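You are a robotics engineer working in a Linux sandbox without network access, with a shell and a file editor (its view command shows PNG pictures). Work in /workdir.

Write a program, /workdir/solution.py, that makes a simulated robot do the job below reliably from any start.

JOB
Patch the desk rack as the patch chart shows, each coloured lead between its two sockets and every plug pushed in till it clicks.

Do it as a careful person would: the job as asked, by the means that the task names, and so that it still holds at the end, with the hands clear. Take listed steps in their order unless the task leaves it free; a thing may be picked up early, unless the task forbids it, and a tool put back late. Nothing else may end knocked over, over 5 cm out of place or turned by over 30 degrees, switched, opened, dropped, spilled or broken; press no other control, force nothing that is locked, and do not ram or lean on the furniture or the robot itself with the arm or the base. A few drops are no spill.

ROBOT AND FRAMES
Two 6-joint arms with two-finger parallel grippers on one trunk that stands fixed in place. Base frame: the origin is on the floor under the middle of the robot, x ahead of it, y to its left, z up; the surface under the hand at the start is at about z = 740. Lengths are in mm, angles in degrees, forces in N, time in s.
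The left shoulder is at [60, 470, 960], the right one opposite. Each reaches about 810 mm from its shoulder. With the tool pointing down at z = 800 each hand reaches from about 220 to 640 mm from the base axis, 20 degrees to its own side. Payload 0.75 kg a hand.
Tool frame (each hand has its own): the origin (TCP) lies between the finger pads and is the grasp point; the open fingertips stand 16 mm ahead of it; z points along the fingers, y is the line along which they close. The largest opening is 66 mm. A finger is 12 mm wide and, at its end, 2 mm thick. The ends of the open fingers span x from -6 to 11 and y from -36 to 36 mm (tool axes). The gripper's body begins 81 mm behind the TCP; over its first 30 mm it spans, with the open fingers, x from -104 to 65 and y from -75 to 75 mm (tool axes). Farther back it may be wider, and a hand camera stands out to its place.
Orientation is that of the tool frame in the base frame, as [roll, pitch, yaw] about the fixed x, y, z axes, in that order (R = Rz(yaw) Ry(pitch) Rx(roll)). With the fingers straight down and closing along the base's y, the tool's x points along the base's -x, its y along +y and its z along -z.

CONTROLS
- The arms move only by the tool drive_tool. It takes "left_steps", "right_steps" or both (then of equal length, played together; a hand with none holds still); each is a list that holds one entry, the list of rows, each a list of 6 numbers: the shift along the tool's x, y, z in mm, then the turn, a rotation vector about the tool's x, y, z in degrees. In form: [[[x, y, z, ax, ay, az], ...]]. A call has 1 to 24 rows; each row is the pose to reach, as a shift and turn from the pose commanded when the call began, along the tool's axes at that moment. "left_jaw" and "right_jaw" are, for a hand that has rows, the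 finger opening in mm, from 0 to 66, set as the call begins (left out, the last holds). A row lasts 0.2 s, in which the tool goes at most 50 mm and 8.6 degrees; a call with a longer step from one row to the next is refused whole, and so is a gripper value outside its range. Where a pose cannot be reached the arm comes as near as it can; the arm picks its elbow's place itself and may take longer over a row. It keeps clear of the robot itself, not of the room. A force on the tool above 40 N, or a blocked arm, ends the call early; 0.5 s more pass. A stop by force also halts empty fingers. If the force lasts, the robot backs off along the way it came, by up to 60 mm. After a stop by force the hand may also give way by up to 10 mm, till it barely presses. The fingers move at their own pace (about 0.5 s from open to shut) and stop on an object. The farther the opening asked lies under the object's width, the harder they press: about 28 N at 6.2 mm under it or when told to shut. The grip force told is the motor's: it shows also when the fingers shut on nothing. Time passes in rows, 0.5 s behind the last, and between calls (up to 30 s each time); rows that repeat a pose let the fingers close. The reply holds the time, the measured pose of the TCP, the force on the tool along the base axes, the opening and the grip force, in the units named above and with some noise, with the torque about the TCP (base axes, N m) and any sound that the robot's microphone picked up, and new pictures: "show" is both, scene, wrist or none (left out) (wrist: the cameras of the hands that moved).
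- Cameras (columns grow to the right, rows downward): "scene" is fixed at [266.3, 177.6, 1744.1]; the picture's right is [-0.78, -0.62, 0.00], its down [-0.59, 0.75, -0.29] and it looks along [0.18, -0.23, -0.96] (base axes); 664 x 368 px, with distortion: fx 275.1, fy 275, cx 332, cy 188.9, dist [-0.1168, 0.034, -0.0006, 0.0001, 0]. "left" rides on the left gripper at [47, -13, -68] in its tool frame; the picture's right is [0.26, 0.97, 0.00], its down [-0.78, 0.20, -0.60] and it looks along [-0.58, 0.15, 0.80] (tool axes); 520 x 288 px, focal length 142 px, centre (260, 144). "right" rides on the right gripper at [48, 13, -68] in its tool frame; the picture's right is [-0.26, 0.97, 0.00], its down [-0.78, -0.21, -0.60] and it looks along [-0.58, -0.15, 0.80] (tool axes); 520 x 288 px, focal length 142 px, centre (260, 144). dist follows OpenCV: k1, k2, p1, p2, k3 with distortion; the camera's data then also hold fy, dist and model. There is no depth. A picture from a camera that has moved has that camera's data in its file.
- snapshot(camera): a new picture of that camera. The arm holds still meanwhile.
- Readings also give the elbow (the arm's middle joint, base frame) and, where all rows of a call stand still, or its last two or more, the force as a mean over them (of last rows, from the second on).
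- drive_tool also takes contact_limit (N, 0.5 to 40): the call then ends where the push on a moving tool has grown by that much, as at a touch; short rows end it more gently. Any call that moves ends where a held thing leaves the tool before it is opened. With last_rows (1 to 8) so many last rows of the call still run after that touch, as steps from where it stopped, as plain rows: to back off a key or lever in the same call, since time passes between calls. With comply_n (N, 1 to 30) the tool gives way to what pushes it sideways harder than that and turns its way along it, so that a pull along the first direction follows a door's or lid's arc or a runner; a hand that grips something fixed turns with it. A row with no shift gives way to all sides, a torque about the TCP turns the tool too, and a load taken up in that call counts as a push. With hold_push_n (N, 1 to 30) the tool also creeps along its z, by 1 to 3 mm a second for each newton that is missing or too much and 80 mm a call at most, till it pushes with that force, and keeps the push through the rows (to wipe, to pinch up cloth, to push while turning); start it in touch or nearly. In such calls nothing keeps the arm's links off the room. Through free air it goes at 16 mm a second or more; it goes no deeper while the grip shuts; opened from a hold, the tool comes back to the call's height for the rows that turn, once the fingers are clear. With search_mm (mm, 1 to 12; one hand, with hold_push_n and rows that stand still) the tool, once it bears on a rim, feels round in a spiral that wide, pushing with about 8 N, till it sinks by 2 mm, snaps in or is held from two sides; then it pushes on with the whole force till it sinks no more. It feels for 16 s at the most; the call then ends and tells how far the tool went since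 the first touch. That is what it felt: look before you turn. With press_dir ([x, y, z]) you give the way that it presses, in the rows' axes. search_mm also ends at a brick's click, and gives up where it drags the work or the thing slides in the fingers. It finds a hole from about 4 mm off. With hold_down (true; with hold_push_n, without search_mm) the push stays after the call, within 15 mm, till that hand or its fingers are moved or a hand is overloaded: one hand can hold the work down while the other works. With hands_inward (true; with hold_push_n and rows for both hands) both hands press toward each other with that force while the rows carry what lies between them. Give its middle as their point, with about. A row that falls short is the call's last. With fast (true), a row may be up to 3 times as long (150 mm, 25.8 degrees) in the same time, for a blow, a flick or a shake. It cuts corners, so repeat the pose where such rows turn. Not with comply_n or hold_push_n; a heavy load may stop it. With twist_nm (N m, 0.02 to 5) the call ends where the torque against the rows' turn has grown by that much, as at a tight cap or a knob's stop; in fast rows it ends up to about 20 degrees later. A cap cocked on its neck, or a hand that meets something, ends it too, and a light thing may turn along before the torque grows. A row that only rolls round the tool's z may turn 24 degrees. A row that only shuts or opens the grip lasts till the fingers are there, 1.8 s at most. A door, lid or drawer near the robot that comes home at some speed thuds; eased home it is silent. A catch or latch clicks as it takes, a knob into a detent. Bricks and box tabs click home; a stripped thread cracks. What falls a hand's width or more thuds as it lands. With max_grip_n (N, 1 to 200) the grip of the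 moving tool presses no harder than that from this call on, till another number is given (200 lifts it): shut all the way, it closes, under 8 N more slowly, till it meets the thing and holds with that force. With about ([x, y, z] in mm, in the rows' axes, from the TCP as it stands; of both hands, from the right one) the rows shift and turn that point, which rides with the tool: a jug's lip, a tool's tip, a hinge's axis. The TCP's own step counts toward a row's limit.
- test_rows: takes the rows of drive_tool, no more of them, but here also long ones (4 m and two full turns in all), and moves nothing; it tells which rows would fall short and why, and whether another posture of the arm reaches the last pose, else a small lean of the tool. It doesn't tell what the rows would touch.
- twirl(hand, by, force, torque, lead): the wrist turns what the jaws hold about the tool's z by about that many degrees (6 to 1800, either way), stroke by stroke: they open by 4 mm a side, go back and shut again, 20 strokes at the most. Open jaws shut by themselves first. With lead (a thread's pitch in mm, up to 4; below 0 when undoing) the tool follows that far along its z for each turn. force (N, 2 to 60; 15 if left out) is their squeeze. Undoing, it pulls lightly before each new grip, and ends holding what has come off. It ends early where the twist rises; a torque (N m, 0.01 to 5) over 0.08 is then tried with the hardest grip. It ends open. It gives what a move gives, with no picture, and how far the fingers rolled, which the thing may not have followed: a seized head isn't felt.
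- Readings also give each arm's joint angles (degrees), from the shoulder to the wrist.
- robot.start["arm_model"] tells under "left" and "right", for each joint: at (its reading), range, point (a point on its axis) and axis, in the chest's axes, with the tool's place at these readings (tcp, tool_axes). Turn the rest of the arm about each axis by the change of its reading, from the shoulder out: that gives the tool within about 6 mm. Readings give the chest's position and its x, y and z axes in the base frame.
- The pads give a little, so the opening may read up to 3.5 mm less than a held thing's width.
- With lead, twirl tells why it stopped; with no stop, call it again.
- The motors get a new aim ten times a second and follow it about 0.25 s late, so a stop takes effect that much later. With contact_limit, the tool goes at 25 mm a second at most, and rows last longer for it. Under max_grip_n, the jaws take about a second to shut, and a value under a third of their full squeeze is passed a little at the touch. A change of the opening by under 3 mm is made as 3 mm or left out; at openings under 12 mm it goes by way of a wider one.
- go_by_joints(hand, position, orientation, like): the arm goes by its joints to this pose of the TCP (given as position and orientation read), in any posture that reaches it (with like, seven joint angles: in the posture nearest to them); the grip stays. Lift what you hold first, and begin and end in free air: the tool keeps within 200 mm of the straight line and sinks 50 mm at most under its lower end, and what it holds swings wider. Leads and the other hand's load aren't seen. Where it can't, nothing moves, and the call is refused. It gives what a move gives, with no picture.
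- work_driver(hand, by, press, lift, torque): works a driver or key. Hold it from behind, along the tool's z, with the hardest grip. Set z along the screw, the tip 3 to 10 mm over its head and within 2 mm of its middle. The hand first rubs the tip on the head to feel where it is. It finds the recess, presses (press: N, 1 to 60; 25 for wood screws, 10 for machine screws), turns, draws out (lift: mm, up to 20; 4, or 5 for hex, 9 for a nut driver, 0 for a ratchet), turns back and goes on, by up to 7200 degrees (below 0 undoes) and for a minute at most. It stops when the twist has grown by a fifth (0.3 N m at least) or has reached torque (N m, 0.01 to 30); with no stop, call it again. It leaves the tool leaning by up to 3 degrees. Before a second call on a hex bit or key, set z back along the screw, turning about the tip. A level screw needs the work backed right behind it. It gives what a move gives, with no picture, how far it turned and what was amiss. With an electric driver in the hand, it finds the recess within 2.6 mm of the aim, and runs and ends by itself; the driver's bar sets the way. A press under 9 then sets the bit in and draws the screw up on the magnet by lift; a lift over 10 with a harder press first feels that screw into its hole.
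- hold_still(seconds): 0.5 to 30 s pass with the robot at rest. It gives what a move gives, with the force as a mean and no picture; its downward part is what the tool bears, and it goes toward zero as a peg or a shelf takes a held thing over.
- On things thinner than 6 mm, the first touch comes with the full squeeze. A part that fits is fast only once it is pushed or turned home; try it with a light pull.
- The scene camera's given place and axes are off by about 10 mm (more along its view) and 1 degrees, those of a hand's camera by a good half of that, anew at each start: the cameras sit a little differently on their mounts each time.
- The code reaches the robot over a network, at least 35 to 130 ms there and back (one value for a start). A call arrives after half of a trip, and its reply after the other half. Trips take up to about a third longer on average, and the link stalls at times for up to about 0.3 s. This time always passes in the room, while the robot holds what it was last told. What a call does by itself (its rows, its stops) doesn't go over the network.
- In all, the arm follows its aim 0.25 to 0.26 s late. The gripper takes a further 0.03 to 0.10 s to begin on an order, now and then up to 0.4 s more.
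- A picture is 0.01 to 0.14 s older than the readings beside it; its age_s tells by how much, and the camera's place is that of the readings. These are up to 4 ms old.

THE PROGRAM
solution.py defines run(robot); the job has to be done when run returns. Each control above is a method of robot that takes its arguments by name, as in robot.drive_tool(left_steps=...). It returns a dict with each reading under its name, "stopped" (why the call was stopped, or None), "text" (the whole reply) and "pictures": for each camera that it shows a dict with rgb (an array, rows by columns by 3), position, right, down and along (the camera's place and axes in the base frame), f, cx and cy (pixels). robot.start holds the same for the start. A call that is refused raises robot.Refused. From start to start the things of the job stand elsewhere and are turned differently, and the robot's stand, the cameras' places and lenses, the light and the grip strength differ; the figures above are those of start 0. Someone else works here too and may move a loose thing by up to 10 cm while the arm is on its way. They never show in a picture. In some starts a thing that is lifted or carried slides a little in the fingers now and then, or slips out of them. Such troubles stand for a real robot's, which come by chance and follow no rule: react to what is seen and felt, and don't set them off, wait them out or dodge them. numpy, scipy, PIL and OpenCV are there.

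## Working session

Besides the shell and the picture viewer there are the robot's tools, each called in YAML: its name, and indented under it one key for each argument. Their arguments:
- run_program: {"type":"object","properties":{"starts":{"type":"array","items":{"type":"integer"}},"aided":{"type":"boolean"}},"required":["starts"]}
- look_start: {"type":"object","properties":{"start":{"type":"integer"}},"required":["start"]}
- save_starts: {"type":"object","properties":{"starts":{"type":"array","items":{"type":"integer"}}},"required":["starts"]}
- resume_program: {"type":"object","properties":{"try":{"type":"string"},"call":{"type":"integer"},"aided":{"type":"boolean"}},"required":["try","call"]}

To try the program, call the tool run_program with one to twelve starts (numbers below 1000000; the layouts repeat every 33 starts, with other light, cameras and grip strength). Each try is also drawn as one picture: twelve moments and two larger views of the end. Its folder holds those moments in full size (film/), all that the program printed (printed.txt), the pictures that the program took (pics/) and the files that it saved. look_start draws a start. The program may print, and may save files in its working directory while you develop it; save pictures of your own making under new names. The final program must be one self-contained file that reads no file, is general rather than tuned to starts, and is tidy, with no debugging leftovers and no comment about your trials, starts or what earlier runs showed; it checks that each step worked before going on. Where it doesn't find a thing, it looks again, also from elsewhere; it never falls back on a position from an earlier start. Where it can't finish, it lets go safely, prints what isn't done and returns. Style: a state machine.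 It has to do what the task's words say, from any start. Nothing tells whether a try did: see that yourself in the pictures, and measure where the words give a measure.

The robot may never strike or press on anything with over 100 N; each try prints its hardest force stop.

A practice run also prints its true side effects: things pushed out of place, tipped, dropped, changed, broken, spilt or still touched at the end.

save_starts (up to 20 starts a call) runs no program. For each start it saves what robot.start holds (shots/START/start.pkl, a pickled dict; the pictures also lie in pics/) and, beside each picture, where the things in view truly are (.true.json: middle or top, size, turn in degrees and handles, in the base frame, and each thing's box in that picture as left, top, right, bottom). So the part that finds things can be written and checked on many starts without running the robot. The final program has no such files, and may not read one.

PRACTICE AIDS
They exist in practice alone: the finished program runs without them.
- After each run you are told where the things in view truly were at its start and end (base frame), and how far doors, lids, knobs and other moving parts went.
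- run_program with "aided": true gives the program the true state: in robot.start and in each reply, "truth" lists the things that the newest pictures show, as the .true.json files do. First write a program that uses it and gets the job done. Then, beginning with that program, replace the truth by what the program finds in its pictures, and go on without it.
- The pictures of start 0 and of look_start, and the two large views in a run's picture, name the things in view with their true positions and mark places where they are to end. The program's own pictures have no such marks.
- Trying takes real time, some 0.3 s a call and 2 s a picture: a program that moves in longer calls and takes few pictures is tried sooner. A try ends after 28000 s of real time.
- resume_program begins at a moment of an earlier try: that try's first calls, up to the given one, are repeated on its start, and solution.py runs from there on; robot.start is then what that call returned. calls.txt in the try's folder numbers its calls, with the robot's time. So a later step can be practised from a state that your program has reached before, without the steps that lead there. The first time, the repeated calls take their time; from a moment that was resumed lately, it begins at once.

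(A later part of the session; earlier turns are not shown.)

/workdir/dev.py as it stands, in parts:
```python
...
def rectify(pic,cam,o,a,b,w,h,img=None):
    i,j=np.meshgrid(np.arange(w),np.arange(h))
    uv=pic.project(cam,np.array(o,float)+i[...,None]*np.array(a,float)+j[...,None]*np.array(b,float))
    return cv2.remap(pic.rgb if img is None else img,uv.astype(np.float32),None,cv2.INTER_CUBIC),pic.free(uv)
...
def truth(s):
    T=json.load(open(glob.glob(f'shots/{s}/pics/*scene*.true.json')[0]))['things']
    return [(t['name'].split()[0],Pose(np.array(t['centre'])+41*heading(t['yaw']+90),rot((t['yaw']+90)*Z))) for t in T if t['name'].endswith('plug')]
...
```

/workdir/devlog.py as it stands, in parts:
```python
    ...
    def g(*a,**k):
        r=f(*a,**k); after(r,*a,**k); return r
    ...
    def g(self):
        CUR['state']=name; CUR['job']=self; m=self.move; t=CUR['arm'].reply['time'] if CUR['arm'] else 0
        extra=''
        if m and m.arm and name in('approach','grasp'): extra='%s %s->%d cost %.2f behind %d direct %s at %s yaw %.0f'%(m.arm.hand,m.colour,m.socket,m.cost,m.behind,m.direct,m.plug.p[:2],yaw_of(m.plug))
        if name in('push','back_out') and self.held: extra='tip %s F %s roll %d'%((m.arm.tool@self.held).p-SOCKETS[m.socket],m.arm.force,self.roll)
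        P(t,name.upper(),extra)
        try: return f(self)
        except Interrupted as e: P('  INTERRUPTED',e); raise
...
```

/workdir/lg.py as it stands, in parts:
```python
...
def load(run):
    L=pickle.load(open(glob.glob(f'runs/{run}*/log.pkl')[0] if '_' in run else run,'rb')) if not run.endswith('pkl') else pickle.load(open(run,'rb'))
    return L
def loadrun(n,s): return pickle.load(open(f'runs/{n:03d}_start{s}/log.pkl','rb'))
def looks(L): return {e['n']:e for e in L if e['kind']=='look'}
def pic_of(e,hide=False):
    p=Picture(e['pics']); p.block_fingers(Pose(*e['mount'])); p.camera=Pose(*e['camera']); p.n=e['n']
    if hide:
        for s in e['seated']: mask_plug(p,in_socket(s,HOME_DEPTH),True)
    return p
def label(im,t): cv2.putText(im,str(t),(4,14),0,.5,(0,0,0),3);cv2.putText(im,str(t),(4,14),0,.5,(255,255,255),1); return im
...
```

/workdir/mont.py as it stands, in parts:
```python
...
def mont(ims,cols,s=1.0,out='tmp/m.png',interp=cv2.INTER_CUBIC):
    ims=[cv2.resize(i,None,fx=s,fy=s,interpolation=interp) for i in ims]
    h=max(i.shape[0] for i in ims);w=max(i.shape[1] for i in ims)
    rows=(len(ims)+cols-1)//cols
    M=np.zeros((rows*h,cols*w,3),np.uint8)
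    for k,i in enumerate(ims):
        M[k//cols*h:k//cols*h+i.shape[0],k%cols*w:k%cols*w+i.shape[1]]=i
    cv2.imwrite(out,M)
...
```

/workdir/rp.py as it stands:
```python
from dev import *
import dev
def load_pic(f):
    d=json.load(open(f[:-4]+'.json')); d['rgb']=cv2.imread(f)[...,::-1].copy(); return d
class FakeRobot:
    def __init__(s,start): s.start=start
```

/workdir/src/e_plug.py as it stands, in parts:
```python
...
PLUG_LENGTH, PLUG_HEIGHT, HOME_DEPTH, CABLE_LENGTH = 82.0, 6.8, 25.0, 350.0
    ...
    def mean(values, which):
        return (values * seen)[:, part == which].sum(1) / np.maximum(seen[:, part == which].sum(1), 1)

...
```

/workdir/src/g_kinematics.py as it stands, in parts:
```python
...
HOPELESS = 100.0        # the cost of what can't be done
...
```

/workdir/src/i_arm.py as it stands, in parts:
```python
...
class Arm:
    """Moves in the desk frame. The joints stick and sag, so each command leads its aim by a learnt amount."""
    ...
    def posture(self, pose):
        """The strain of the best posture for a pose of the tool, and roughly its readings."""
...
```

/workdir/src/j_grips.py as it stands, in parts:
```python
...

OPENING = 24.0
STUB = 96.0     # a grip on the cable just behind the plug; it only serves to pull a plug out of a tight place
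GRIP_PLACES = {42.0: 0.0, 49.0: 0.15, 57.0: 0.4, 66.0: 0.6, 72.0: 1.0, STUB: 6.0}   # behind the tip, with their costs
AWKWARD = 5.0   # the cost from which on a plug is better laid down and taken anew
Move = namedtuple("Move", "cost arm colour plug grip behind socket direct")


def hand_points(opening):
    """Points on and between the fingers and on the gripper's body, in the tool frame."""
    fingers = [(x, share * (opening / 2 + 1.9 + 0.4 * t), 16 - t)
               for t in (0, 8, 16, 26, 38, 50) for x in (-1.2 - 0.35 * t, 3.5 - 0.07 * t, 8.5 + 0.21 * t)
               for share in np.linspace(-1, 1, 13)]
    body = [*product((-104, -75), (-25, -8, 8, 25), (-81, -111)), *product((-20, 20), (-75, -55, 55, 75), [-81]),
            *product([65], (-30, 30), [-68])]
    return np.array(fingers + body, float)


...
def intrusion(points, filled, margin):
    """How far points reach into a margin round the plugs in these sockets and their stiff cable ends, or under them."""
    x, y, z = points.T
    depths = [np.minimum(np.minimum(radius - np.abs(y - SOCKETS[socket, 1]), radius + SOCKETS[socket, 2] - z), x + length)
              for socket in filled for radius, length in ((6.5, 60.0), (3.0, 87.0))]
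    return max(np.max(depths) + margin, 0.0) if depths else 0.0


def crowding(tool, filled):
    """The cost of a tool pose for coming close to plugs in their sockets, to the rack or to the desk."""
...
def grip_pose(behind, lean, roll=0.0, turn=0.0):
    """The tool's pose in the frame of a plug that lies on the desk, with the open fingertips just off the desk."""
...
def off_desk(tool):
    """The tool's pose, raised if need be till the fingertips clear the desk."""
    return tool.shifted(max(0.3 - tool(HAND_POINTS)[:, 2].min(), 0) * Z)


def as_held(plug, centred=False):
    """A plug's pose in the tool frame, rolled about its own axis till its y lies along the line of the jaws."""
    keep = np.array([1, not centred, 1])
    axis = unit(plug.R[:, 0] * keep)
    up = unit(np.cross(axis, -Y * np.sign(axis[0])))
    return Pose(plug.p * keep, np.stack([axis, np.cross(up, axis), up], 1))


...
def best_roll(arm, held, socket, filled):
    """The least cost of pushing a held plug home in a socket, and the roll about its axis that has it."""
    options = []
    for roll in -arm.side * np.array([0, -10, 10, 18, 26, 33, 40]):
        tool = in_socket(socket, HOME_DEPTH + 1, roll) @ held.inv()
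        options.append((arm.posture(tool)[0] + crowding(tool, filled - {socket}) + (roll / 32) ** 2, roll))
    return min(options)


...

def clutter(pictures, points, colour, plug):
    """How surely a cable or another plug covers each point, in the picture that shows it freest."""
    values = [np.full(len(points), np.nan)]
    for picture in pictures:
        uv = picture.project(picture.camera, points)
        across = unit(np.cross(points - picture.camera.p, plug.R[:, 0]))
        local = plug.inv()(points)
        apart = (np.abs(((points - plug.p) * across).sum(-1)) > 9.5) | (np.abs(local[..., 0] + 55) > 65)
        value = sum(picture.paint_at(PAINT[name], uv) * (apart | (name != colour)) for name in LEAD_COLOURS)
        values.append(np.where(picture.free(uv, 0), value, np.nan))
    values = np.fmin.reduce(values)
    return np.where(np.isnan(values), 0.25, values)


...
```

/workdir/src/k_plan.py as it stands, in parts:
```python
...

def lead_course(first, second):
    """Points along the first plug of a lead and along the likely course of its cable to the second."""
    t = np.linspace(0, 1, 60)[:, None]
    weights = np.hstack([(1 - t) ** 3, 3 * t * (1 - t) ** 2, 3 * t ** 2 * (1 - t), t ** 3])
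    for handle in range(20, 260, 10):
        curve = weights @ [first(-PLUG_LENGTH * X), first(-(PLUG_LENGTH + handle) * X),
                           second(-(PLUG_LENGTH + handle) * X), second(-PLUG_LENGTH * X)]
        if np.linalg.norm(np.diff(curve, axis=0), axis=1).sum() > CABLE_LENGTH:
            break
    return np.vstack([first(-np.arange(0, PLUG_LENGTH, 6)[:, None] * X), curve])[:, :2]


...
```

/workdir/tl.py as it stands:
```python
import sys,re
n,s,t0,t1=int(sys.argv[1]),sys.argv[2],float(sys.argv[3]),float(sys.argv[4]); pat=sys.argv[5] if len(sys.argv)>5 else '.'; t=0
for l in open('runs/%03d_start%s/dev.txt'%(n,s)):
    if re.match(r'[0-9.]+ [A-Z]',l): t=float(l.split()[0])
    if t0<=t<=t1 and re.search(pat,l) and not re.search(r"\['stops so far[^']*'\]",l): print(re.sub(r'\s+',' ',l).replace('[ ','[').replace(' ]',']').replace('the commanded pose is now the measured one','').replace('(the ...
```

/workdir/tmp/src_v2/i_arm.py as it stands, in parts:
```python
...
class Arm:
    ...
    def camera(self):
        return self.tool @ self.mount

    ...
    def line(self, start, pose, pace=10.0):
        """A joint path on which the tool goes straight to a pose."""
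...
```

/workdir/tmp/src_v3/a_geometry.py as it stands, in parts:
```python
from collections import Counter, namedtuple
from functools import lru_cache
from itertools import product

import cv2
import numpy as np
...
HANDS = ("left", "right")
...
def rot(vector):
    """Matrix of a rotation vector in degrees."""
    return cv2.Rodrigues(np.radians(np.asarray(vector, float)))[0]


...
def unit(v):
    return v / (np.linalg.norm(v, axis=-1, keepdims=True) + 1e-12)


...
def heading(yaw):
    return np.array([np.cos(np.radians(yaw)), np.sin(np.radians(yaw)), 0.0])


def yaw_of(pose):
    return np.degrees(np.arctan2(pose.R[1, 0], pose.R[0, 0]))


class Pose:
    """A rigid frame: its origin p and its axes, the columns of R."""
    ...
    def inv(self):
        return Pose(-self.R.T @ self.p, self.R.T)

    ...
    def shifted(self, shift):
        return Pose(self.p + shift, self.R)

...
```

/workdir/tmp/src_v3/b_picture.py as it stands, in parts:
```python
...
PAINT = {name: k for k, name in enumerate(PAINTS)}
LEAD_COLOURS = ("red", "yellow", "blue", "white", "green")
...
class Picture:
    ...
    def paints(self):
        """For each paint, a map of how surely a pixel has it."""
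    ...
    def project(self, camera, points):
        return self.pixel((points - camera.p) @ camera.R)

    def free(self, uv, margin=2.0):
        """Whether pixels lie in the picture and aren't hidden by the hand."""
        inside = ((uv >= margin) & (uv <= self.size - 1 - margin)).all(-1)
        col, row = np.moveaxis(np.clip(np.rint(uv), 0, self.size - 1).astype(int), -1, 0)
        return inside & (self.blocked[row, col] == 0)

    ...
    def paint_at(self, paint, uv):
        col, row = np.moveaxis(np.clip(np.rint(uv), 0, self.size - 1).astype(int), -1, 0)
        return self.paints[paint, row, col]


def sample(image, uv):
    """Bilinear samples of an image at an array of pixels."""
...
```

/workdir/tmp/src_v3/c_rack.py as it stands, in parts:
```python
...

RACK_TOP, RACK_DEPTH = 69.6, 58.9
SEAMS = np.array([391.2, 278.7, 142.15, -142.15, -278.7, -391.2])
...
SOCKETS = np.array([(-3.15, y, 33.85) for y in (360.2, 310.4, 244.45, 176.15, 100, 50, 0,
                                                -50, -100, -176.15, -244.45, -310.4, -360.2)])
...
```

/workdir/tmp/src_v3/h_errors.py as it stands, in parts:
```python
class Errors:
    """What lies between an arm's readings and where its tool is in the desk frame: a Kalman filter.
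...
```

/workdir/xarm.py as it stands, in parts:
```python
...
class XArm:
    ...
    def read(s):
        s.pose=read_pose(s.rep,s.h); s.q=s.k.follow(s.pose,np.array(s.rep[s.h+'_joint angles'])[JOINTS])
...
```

```bash
cd /workdir && python tl.py 11 0 455 500 'PUSH|press|RELEASE|see|FAIL|REGRIP|!|INSP' | cut -c1-130 | tail -32; echo; python tl.py 11 19 608 680 'PUSH|press|RELEASE|FAIL|REGRIP|!|INSP|ENTER|settle|BACK|GRASP' | cut -c1-130; echo;  python tl.py 11 1 455 500 'GRASP|PUSH|press|RELEASE|FAIL|REGRIP|!|INSP' | cut -c1-130
```

```text
 see 91 (15, 0.36) white like 0.90 68 tip [-27.34 -247.34 45.31] ax [-1.12 13.84] inhand [58.24 0.38 24.42] [0.34 10.48] w 12.2 
 see 92 (8, 0.29) white like 0.92 70 tip [-15.58 -244.12 32.04] ax [-0.06 -0.31] inhand [58.22 0.49 24.42] [0.49 10.46] w 12.2 
 see 93 (13, 0.26) white like 0.93 70 tip [-4.68 -244.18 34.25] ax [-0.23 0.06] inhand [58.22 0.51 24.43] [0.52 10.47] w 12.2 
470.0 PUSH tip [8.09 1.53 0.44] F [-1.5 0.5 -1.9] roll 0 
 press 5 [10.41 0.98 0.95] F [-9.9 -1.5 2.2] 12.2 False 
 press 9 [14.59 0.94 2.6] F [-9.7 -0.1 -0.4] 12.2 False 
 press 13 [18.89 1.02 3.71] F [-14. 0.7 1.8] 12.2 False 
 press 16 [22.91 1.11 1.88] F [-21.7 -1.7 1.2] 12.2 False 
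 press 18.5 [28.5 1.1 3.33] F [-21.9 -1.1 0.7] 12.2 False 
475.9 RELEASE 
 see 94 (21, 0.25) white like 0.87 74 tip [14.06 -243.86 33.22] ax [-2.15 -1.06] inhand [46.64 0.06 56.04] [3.09 12.07] w 24.1 
 see 94 (21, 0.25) white like 0.89 75 tip [14.01 -243.87 32.87] ax [-2.18 -1.31] inhand [46.52 0.07 56.37] [3.12 12.33] w 24.1 
484.5 INSPECT 
 see 95 (50, 0.29) white like 0.89 82 tip [13.56 -243.9 32.65] ax [-1.97 -1.33] inhand [16.64 13.89 96.22] [2.45 31.34] w 66.0 
 see 95 (50, 0.29) white like 0.91 82 tip [13.54 -243.92 32.53] ax [-2.02 -1.47] inhand [16.57 13.94 96.32] [2.52 31.47] w 66.0 
 FAIL it isn't home 
487.1 REGRIP 
 see 96 (39, 0.37) white like 0.85 72 tip [12.99 -243.74 33.65] ax [-2.01 -1.53] inhand [65.93 -0.63 116.15] [-0.07 30.19] w 24.1 
 see 96 (39, 0.37) white like 0.89 73 tip [12. -243.62 34.43] ax [-2.1 -2.98] inhand [65.44 -0.58 114.99] [-0.23 31.63] w 24.1 
 see 97 (30, 0.38) white like 0.87 77 tip [12.92 -243.75 33.5] ax [-1.96 -2.13] inhand [65.54 0.73 68.93] [-0.01 30.81] w 24.1 
 see 97 (30, 0.38) white like 0.92 77 tip [12.81 -243.8 33.47] ax [-2.04 -2.44] inhand [65.42 0.78 68.92] [0.01 31.13] w 24.1 
 see 98 (20, 0.37) white like 0.92 73 tip [13.26 -244.07 33.61] ax [-1.95 -1.49] inhand [68.45 1.45 47.44] [0.55 29.11] w 24.1 
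 see 98 (20, 0.37) white like 0.93 72 tip [13.24 -244.09 33.58] ax [-1.97 -1.59] inhand [68.41 1.47 47.46] [0.56 29.21] w 24.1 

623.2 ENTER 
 settle 0.89 [-0.58 0.77 0.42] q [35.45 35.09 100.38 -40.57 28.14 -110.41] 
632.3 PUSH tip [7.68 0.03 0.59] F [-4.2 1.1 -0.8] roll 0 
 press 5 [8.91 -0.14 0.44] F [-11.6 3.3 1.8] 12.4 False 
 press 9 [12.19 -0.3 0.59] F [-14.8 4. 0.7] 12.4 False 
 press 13 [15.67 -0.15 0.22] F [-21. 5.6 1.2] 12.4 False 
 press 16 [17.13 -0.49 0.2] F [-27.8 6.7 4.] 12.4 False 
 press 18.5 [19.85 -0.13 0.04] F [-28.8 5.4 2.1] 12.4 False 
 press 21 [21.89 -0.24 -0.63] F [-30.6 5.9 2.] 12.4 False 
 press 23.5 [24.66 -0.32 -0.09] F [-30.4 5. 0.9] 12.4 False 
 press 26 [27.05 -0.76 -0.68] F [-35.4 5.9 1.4] 12.4 False 
642.1 RELEASE 
651.8 INSPECT 
 FAIL it isn't home 
653.9 REGRIP 
667.5 PUSH tip [19.45 -2.79 -2.53] F [-5.9 3.3 1.6] roll 0 
 press 5 [19.67 -1.61 -2.63] F [-13.8 2.3 5.6] 11.5 False 
 press 9 [20.02 -1.3 -2.51] F [-16.2 1.4 4.1] 11.5 False 
 press 13 [20.82 -1.06 -2.17] F [-18.6 -0.9 4.1] 11.5 False 
 press 16 [20.94 -1.49 -2.44] F [-25.2 2.6 4.5] 11.5 False 
 press 18.5 [21.35 -1.14 -2.34] F [-24.3 1.6 4.4] 11.5 False 
 press 21 [23.57 -0.76 -1.28] F [-25.5 1.3 5.2] 11.5 False 
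 press 23.5 [27.81 0.23 1.12] F [-25.7 1.3 3.2] 11.3 False 
 ! 677.6 ['stops so far: 1, the hardest at 40 N', 'stopped in row 3 (left hand): the held thing left the tool; '] 
 FAIL push ended early: stopped in row 3 (left hand): the held thing left the tool;  

464.3 PUSH tip [6.27 0.43 0.08] F [-2.3 -6.3 1.2] roll 40 
 press 5 [7.94 -1.07 1.33] F [-8.2 -8.7 3.2] 12.9 False 
 press 9 [11.43 -1.21 1.57] F [-13.4 -9.5 3.3] 12.9 False 
 press 13 [15.09 -1.38 2.19] F [-18.6 -8.9 3.8] 12.9 False 
 press 16 [15.55 -0.67 1.45] F [-25.6 -10.7 4.5] 12.9 False 
 press 18.5 [15.86 -0.5 1.17] F [-24. -10.2 5.] 12.9 False 
 press 21 [16.11 -0.34 1.15] F [-23.3 -7.6 4.6] 12.9 False 
 press 23.5 [17.12 0.17 1.32] F [-23.4 -4.8 2.8] 12.9 False 
 press 26 [18.19 -0.53 1.72] F [-24.2 -4.5 2.6] 12.9 False 
 press 28 [18.54 0.36 1.65] F [-28. -9.1 2.7] 12.9 False 
 press 30 [20.5 0.16 1.71] F [-24.6 -5.3 2.1] 12.9 False 
 press 32 [22.85 -0.2 1.82] F [-27.3 -5.9 1.8] 12.9 False 
477.7 RELEASE 
487.4 INSPECT 
 FAIL it isn't home 
495.9 REGRIP 
```

```bash
cd /workdir && cp -r src tmp/src_v4 && python - <<'E'
from lg import *
for s in (1,17,19):
    L=loadrun(11,s)
    print(s,[e['rep'][e['h']+'_gripper_width'] for e in L if e['state']=='drag' and e['kind']=='take'])
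ims=[]
for s in (0,9,1,17):
    L=loadrun(11,s); K=looks(L); e=[e for e in L if e['kind']=='loose'][0]
    out=[]
    for n in e['views'][:2]:
        im,ok=rectify(pic_of(K[n]),pic_of(K[n]).camera,[20,700,0],[0,-2,0],[-2,0,0],700,220); out.append(im*ok[...,None])
    im=np.concatenate([out[0][:,:350],out[1][:,350:]],1); im=np.clip(im[...,::-1],0,255).astype(np.uint8).copy()
    for y in range(-600,601,100): cv2.line(im,((700-y)//2,0),((700-y)//2,6),(0,255,255))
    for x in (-100,-200,-300): cv2.line(im,(0,(20-x)//2),(12,(20-x)//2),(0,255,255))
    ims.append(label(im,f"{s} {K[n]['origin'].round()}"))
mont(ims,2)
E
```

```text
1 [4.6, 5.1]
17 [4.1, 4.1]
19 [6.1]
```

View /workdir/tmp/m.png

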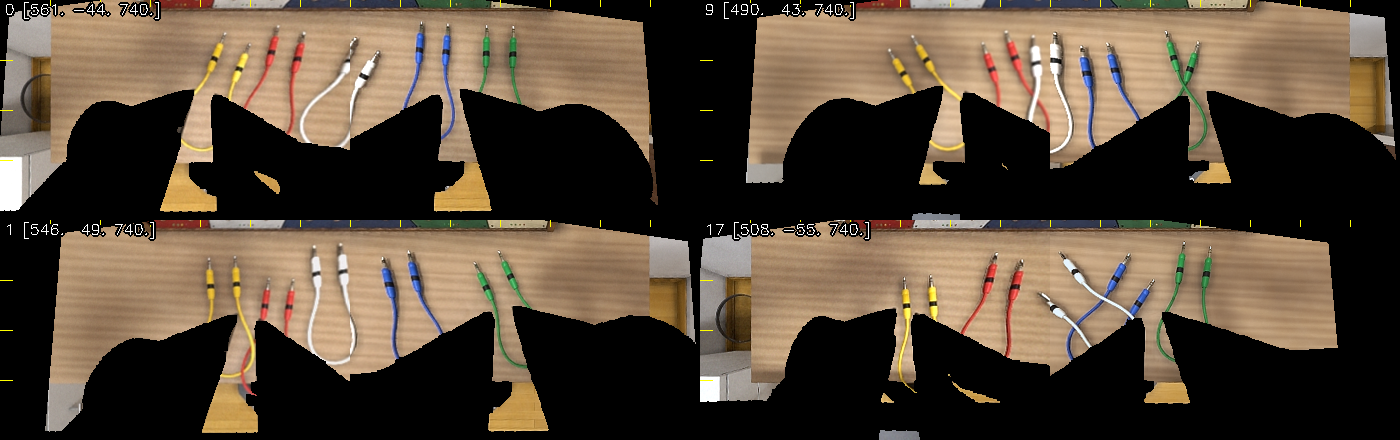

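```bash
cd /workdir && python - <<'E'
s=open('src/j_grips.py').read()
head=s[:s.index('OPENING = 24.0')]
mid=s[s.index('def hand_points'):s.index('def clutter(')]
mid=mid.replace("((6.5, 60.0), (3.0, 87.0))","((6.5, 60.0), (3.0, 98.0))")
new=head+'''OPENING = 24.0
GRIP_PLACES = {42.0: 0.0, 49.0: 0.15, 57.0: 0.4, 66.0: 0.6, 72.0: 1.0}     # behind the tip, with their costs
AWKWARD = 5.0       # the cost from which on a plug is better laid down and taken anew
BURIED = 3.0        # the cost of what is in the way from which on a plug is first pulled out by its cable

# Lean and turn of the hand, and their cost; a grip that costs AWKWARD or more can't push a plug in.
GRIP_STYLES = ((30, 0, 0.0), (24, 0, 0.2), (10, 0, AWKWARD), (10, 180, AWKWARD + 1))

# The pose is the tool's, in the frame of what it takes.
Grip = namedtuple("Grip", "cost obstruction arm pose behind handy")


'''+mid+'''def clutter(pictures, points, colours, own=None):
    """How surely a lead of these colours covers each point, in the picture that shows it freest.

    own gives the colour of the lead that is to be taken, and points along its part that doesn't count."""
    values = [np.full(len(points), np.nan)]
    for picture in pictures:
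        uv = picture.project(picture.camera, points)
        value = {name: picture.paint_at(PAINT[name], uv) for name in colours}
        if own and own[0] in value:
            sight = unit(points - picture.camera.p)
            off = np.linalg.norm(np.cross(own[1][:, None] - picture.camera.p, sight), axis=-1).min(0)
            value[own[0]] = value[own[0]] * (off > 9.5)
        values.append(np.where(picture.free(uv, 0), sum(value.values()), np.nan))
    values = np.fmin.reduce(values)
    return np.maximum(np.where(np.isnan(values), 0.0, values) - 0.3, 0).mean()


def patch(xs, half_width, z):
    return np.array(list(product(xs, np.arange(-half_width, half_width + 0.1, 1.5), [z])))


def hindrance(pictures, place, own, raised, snags):
    """The cost of a grip for what lies where the fingertips go, what hangs where the fingers lean, and grips that failed."""
    below = clutter(pictures, place(patch(np.arange(-8, 8.1, 2), 15, -1.5)), LEAD_COLOURS, own)
    above = clutter(pictures, place(patch(np.arange(-26, 0, 2), 18, 17)), raised, own)
    return 25 * below + 15 * above + 3.5 * sum(np.exp(-(np.linalg.norm(place.p - snag) / 11) ** 2) for snag in snags)


def grips_at(arm, thing, behind, obstruction, filled):
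    """For each style, the best grip that far behind the origin of a thing."""
    for lean, turn, extra in GRIP_STYLES:
        grips = []
        for roll in (0, -7, 7, -13, 13):
            pose = grip_pose(behind, lean, roll, turn)
            in_the_way = min(obstruction + crowding(thing @ pose, filled), 2.5 * BURIED)
            cost = arm.posture(thing @ pose)[0] + (roll / 11) ** 2 + extra + GRIP_PLACES.get(behind, 0) + in_the_way
            grips.append(Grip(cost, in_the_way, arm, pose, behind, extra < AWKWARD))
        yield min(grips, key=lambda grip: grip.cost)


def plug_grips(arm, pictures, colour, plug, filled, snags):
    """The ways for an arm to take a plug; filled gives the colours in the sockets."""
    own = colour, plug(-np.arange(0, 125, 4)[:, None] * X)
    across = clutter(pictures, plug(patch(np.arange(-88, 0, 2), 3, 4)), [name for name in LEAD_COLOURS if name != colour])
    grips = []
    for behind in GRIP_PLACES:
        obstruction = 70 * across + hindrance(pictures, plug @ Pose(-behind * X), own, set(filled.values()), snags)
        grips += grips_at(arm, plug, behind, obstruction, filled)
    return grips


def trace_cable(picture, colour, plug):
    """Points 8 mm apart along the cable that leaves a plug, as far as it lies on the desk, and how surely each shows."""
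    bends = np.radians([-20, -10, 0, 10, 20])
    paths = plug([[(-88.0, y, 0)] for y in (-6, -3, 0, 3, 6)]) * [1, 1, 0] + 3 * Z
    angles, scores = np.full(5, np.radians(yaw_of(plug) + 180)), -0.3 * np.abs(np.arange(-2, 3))
    for _ in range(17):
        angles = (angles[:, None] + bends).ravel()
        paths = np.repeat(paths, len(bends), 0)
        ends = paths[:, -1] + 8 * np.stack([np.cos(angles), np.sin(angles), 0 * angles], 1)
        paths = np.concatenate([paths, ends[:, None]], 1)
        uv = picture.project(picture.camera, ends)
        shows = sample(cv2.blur(picture.paints[PAINT[colour]], (3, 3)), uv) * picture.free(uv, 0)
        scores = (scores[:, None] - 2.5 * bends ** 2).ravel() + shows
        keep = np.argsort(-scores)[:400]
        paths, angles, scores = paths[keep], angles[keep], scores[keep]
    uv = picture.project(picture.camera, paths[0])
    return paths[0], picture.paint_at(PAINT[colour], uv) * picture.free(uv, 0)


def cable_grip(arm, picture, colour, plug, filled, snags):
    """The tool's pose for taking a plug's cable at a free place, or None."""
    points, shows = trace_cable(picture, colour, plug)
    best = HOPELESS / 4, None
    for k in range(2, len(points) - 2):
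        along = points[k - 1] - points[k + 1]
        place = Pose([*points[k, :2], PLUG_HEIGHT], rot(np.degrees(np.arctan2(along[1], along[0])) * Z))
        if shows[k - 1:k + 2].mean() > 0.6 and place.p[0] > DESK_FRONT + 55:
            obstruction = hindrance([picture], place, (colour, points), set(filled.values()), snags)
            for grip in grips_at(arm, place, 0.0, obstruction, filled):
                cost = 0.3 * grip.cost + grip.obstruction + k / 8
                best = min(best, (cost, place @ grip.pose), key=lambda entry: entry[0])
    return best[1]


def way_out(picture, tool, colour, plug, filled):
    """The pull on a cable after which its plug, trailing behind, lies freest."""
    middle = plug(-50 * X)
    distance = np.linalg.norm(tool.p - middle)
    others = [name for name in LEAD_COLOURS if name != colour]

    def cost(pull):
        end = tool.p + pull
        axis = unit(middle - end) * [1, 1, 0]
        after = Pose([*(end + (distance + 50) * axis)[:2], PLUG_HEIGHT], rot(np.degrees(np.arctan2(axis[1], axis[0])) * Z))
        way = np.linspace(tool.p, end, 10)[:, None] * [1, 1, 0] + patch([0], 12, 5)
        return (sum(3 * np.exp(-((after(-55 * X)[1] - SOCKETS[s, 1]) / 30) ** 2) for s in filled)
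                + 25 * clutter([picture], after(patch(np.arange(-85, 0, 4), 12, 0)), others)
                + 25 * clutter([picture], way.reshape(-1, 3), others) + crowding(tool.shifted(pull), filled)
                + max(DESK_FRONT + 25 - end[0], 0) / 5 + max(after.p[0] - plug.p[0] + 45, 0) / 10
                + 1 - unit(pull) @ unit(tool.p - middle))

    return min((length * heading(yaw) for length in (50, 70, 90) for yaw in range(90, 271, 15)), key=cost)
'''
open('src/j_grips.py','w').write(new)

s=open('src/k_plan.py').read()
head=s[:s.index('def lead_course')]
new=head+'''def lying_at(y, x=-60.0, yaw=0.0):
    """A plug on the desk with its tip at x and the middle of its barrel at y."""
    return Pose([x, y + 55 * heading(yaw)[1], PLUG_HEIGHT], rot(yaw * Z))


def free_spot(arm, pictures, colour, plug, held, y, filled):
    """The tool's pose for laying a held plug on a clear part of the desk about y along the rack, or None."""
    own = colour, plug(-np.arange(0, 160, 5)[:, None] * X)
    best = HOPELESS, None
    for x, aside, yaw in product((-55, -80, -110), (0, -10, 10, -25, 25), (0, -15, 15, -45, 45, -80, 80)):
        spot = lying_at(y + aside, x, yaw)
        cost = abs(x + 55) / 100 + abs(aside) / 25 + abs(yaw) / 30
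        if cost < best[0]:
            cost += 25 * clutter(pictures, spot(patch(np.arange(-80, 1, 8), 18, -1.5)), LEAD_COLOURS, own)
            cost += sum(4 * np.exp(-((y + aside - SOCKETS[s, 1]) / 27) ** 2) for s in filled)
        for roll in (0, -10, 10, -20, 20) if cost < best[0] else ():
            tool = off_desk(spot @ Pose(0 * Z, rot(roll * X)) @ held.inv())
            best = min(best, (cost + arm.posture(tool)[0] + crowding(tool, filled) + (roll / 25) ** 2, tool),
                       key=lambda entry: entry[0])
    return best[1]


# A plug, for the planner: the middle and half the extent of its barrel along the rack, each arm's cost of
# taking it, and its socket once it is in one.
End = namedtuple("End", "colour y half taking socket")


class Planner:
    """Finds the order in which no plug comes to lie under another, no lead is twisted and none is hooked.

    It reckons along the rack alone. A plug in the way of a socket is first parked somewhere else."""

    PARKING, TWIST, HOOK = 1.5, 6.0, 9.0

    def __init__(self, arms, chart):
        self.arms, self.chart = arms, chart
        self.span = {colour: np.ptp([SOCKETS[s, 1] for s in chart if chart[s] == colour]) for colour in chart.values()}

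    @lru_cache(None)
    def taking(self, y):
        return tuple(min(grip.cost for grip in grips_at(arm, lying_at(y), 49.0, 0.0, {})) for arm in self.arms)

    @lru_cache(None)
    def pushing(self, socket, neighbours):
        return tuple(best_roll(arm, as_held(grip_pose(49.0, 30).inv()), socket, neighbours)[0] for arm in self.arms)

    @staticmethod
    def covering(end, ends):
        """The cost of taking a loose plug, for the plugs that are over it or close beside it."""
        cost = 0.0
        for other in ends:
            gap = max(abs(end.y - other.y) - end.half - other.half, 0.0)
            if gap < 70 and other is not end:
                cost += 2.5 * exp(-(gap / 15) ** 2) if other.socket is None else 8 * exp(-(gap / 27) ** 2)
        return cost

    def shift(self, ends, k, y, socket=None):
        """What it costs to carry plug k to y, apart from the arm's strain, and how the plugs lie then."""
        end, after = ends[k], list(ends)
        cost = self.covering(end, ends)
        after[k] = End(end.colour, y, 0.0, self.taking(round(y / 20) * 20), socket)
        for j, other in enumerate(ends):
            passed = (other.y - end.y) * (other.y - y) < 0
            if j != k and other.colour == end.colour:
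                cost += self.TWIST * passed
                if other.socket is None:
                    far = abs(y - other.y)
                    drawn = 0.2 * max(far - 150, 0) + 0.7 * max(far - 290, 0) - 12 * (far < 130 and socket is not None)
                    after[j] = other._replace(y=other.y + (drawn if y > other.y else -drawn), half=max(other.half, far / 14))
                    cost += (max(far - 220, 0) / 90) ** 2
            elif passed:
                under = any(mate.colour == other.colour and (mate.y - end.y) * (other.y - end.y) < 0 for mate in ends)
                cost += 0.15 if not under else self.HOOK if self.span[other.colour] > self.span[end.colour] else 0.8
        return cost, tuple(after)

    def parkings(self, ends, k, spots):
        """Ways to park plug k, its partner going ahead where that is in the way: cost, outcome and first step."""
        for y in spots:
            cost, after, steps = 0.0, ends, [(k, y)]
            side = 1 if y > ends[k].y else -1
            for j, other in enumerate(ends):
                if j != k and other.colour == ends[k].colour and other.socket is None:
                    if 0 < side * (other.y - ends[k].y) < side * (y - ends[k].y) + 36:
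                        steps.insert(0, (j, y + 50 * side))
            if abs(steps[0][1]) < SEAMS[0] + 60:
                for j, spot in steps:
                    extra, outcome = self.shift(after, j, spot)
                    cost += self.PARKING + extra + min(a + 0.5 * b for a, b in zip(after[j].taking, outcome[j].taking))
                    after = outcome
                yield cost, after, steps[0]

    def seatings(self, ends, k, socket):
        """Ways to get plug k into a socket: cost, outcome and first step (a plug, and its spot if it is to be parked)."""
        lane = SOCKETS[socket, 1]
        pushing = self.pushing(socket, tuple(sorted(
            end.socket for end in ends if end.socket is not None and abs(end.socket - socket) == 1)))

        def strain(end):
            return min(a + b for a, b in zip(end.taking, pushing))

        ways = [(0.0, ends, None)]
        for j, other in enumerate(ends):
            if j != k and other.socket is None and abs(other.y - lane) - other.half < 44:
                spots = lane + np.array([-150, -100, -52, 52, 100])
            elif j == k and strain(other) > min(pushing) + self.PARKING + 1:
                spots = other.y + np.array([-90, -45, 0, 45, 90])
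            else:
                continue
            ways += [(cost + extra, after, first or step) for cost, before, first in ways
                     for extra, after, step in self.parkings(before, j, spots.tolist())]
            ways = sorted(ways, key=lambda way: way[0])[:8]
        for cost, before, first in ways:
            extra, after = self.shift(before, k, lane, socket)
            yield cost + extra + min(strain(before[k]), 20.0), after, first or (k, None)

    def first_step(self, ends, wanted):
        """The plug to be moved first, its socket and, if it is only to be parked, its spot; None if nothing can be done."""
        plans = [(0.0, tuple(ends), None)]
        for level in range(len(ends)):
            outcomes = defaultdict(list)
            for cost, before, first in plans:
                filled = {end.socket for end in before}
                for (k, end), socket in product(enumerate(before), wanted):
                    if end.socket is None and socket not in filled and self.chart[socket] == end.colour:
                        for extra, after, step in self.seatings(before, k, socket):
                            total = cost + extra * 0.98 ** level
                            ahead = sum(self.covering(end, after) for end in after if end.socket is None)
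                            outcomes[frozenset(filled | {socket})].append((total + ahead, total, after, first or step))
            if not outcomes:
                break
            ranked = sorted((plan for group in outcomes.values() for plan in sorted(group, key=lambda plan: plan[0])[:3]),
                            key=lambda plan: plan[0])
            plans = [plan[1:] for plan in ranked[:120]]
        _, after, first = plans[0]
        if first is None:
            return None
        k, spot = first
        sockets = [after[k].socket] + [s for s in self.chart if self.chart[s] == after[k].colour]
        return k, next(s for s in sockets if s is not None), spot
'''
open('src/k_plan.py','w').write(new)
s=open('src/a_geometry.py').read()
s=s.replace("from collections import Counter, namedtuple","from collections import Counter, defaultdict, namedtuple").replace("from itertools import product\n","from itertools import product\nfrom math import exp\n")
open('src/a_geometry.py','w').write(s)
s=open('src/c_rack.py').read()
s=s.replace("RACK_TOP, RACK_DEPTH = 69.6, 58.9","RACK_TOP, RACK_DEPTH, DESK_FRONT = 69.6, 58.9, -300.0")
open('src/c_rack.py','w').write(s)
s=open('src/j_grips.py').read()
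s=s.replace("crowding(tool, filled - {socket})","crowding(tool, set(filled) - {socket})")
open('src/j_grips.py','w').write(s)
E
cat > fe2.py <<'E'
from rp import *
st=pickle.load(open('shots/0/start.pkl','rb')); ORG=pickle.load(open('tmp/ORG.pkl','rb'))
A=[Arm(FakeRobot(st),h) for h in HANDS]
chart={1: "red", 2: "red", 3: "yellow", 4: "yellow", 5: "blue", 9: "blue", 6: "white", 10: "white",7: "green", 11: "green"}
for s in eval('['+sys.argv[1]+']'):
    o=ORG[s]
    for a in A: a.errors=Errors(a.kinematics,o,15)
    PL=Planner(A,chart); t=time.time()
    loose=[(c,level(p.shifted(-o))) for c,p in truth(s)]
    loose=[(c,p if abs(yaw_of(p))<100 else p@Pose([-82,0,0],rot(180*Z))) for c,p in loose]
    ends=[End(c,p(-55*X)[1],27*abs(p.R[1,0]),tuple(min(g.cost for g in plug_grips(a,[],c,p,{},[])) for a in A),None) for c,p in loose]
    print(s,o[:2],end=' '); T=[]
    for it in range(22):
        t=time.time(); r=PL.first_step(ends,list(chart)); T.append(time.time()-t)
        if r is None: break
        k,so,spot=r; e=ends[k]
        c,ends=PL.shift(ends,k,SOCKETS[so,1] if spot is None else spot,so if spot is None else None)
        print('%s%.0f%s%s'%(e.colour[0],e.y,'>%d'%so if spot is None else '~%.0f'%spot,'(%.0f)'%c if c>1.5 else ''),end=' ',flush=True)
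    print('| %.0fs max %.0f'%(sum(T),max(T)))
E
python fe2.py 0,1,7
```

```text
0 [555. -60.] r163>1 r122~48 y225>4 y269>3(2) r48>2 w-35~-100 w10>6 b-141>5 b-174>9 g-323>11 g-259>7 w-112>10 | 6s max 2
1 [555.  40.] w22~-52 w74>6 r173>1 r133~48 y228>4 y272>3(3) r48>2 b-84>5(2) g-273~-192 g-320>11 w-64>10 g-180>7 b-128>9 | 10s max 3
7 [555.  40.] w2>6 b-154~-109 b-206>9 y256~208 y305~258 r144>1 r106~48 y208>4 y257>3 r48>2 b-97>5 w-62>10 g-285>7(2) g-309>11 | 9s max 3
```

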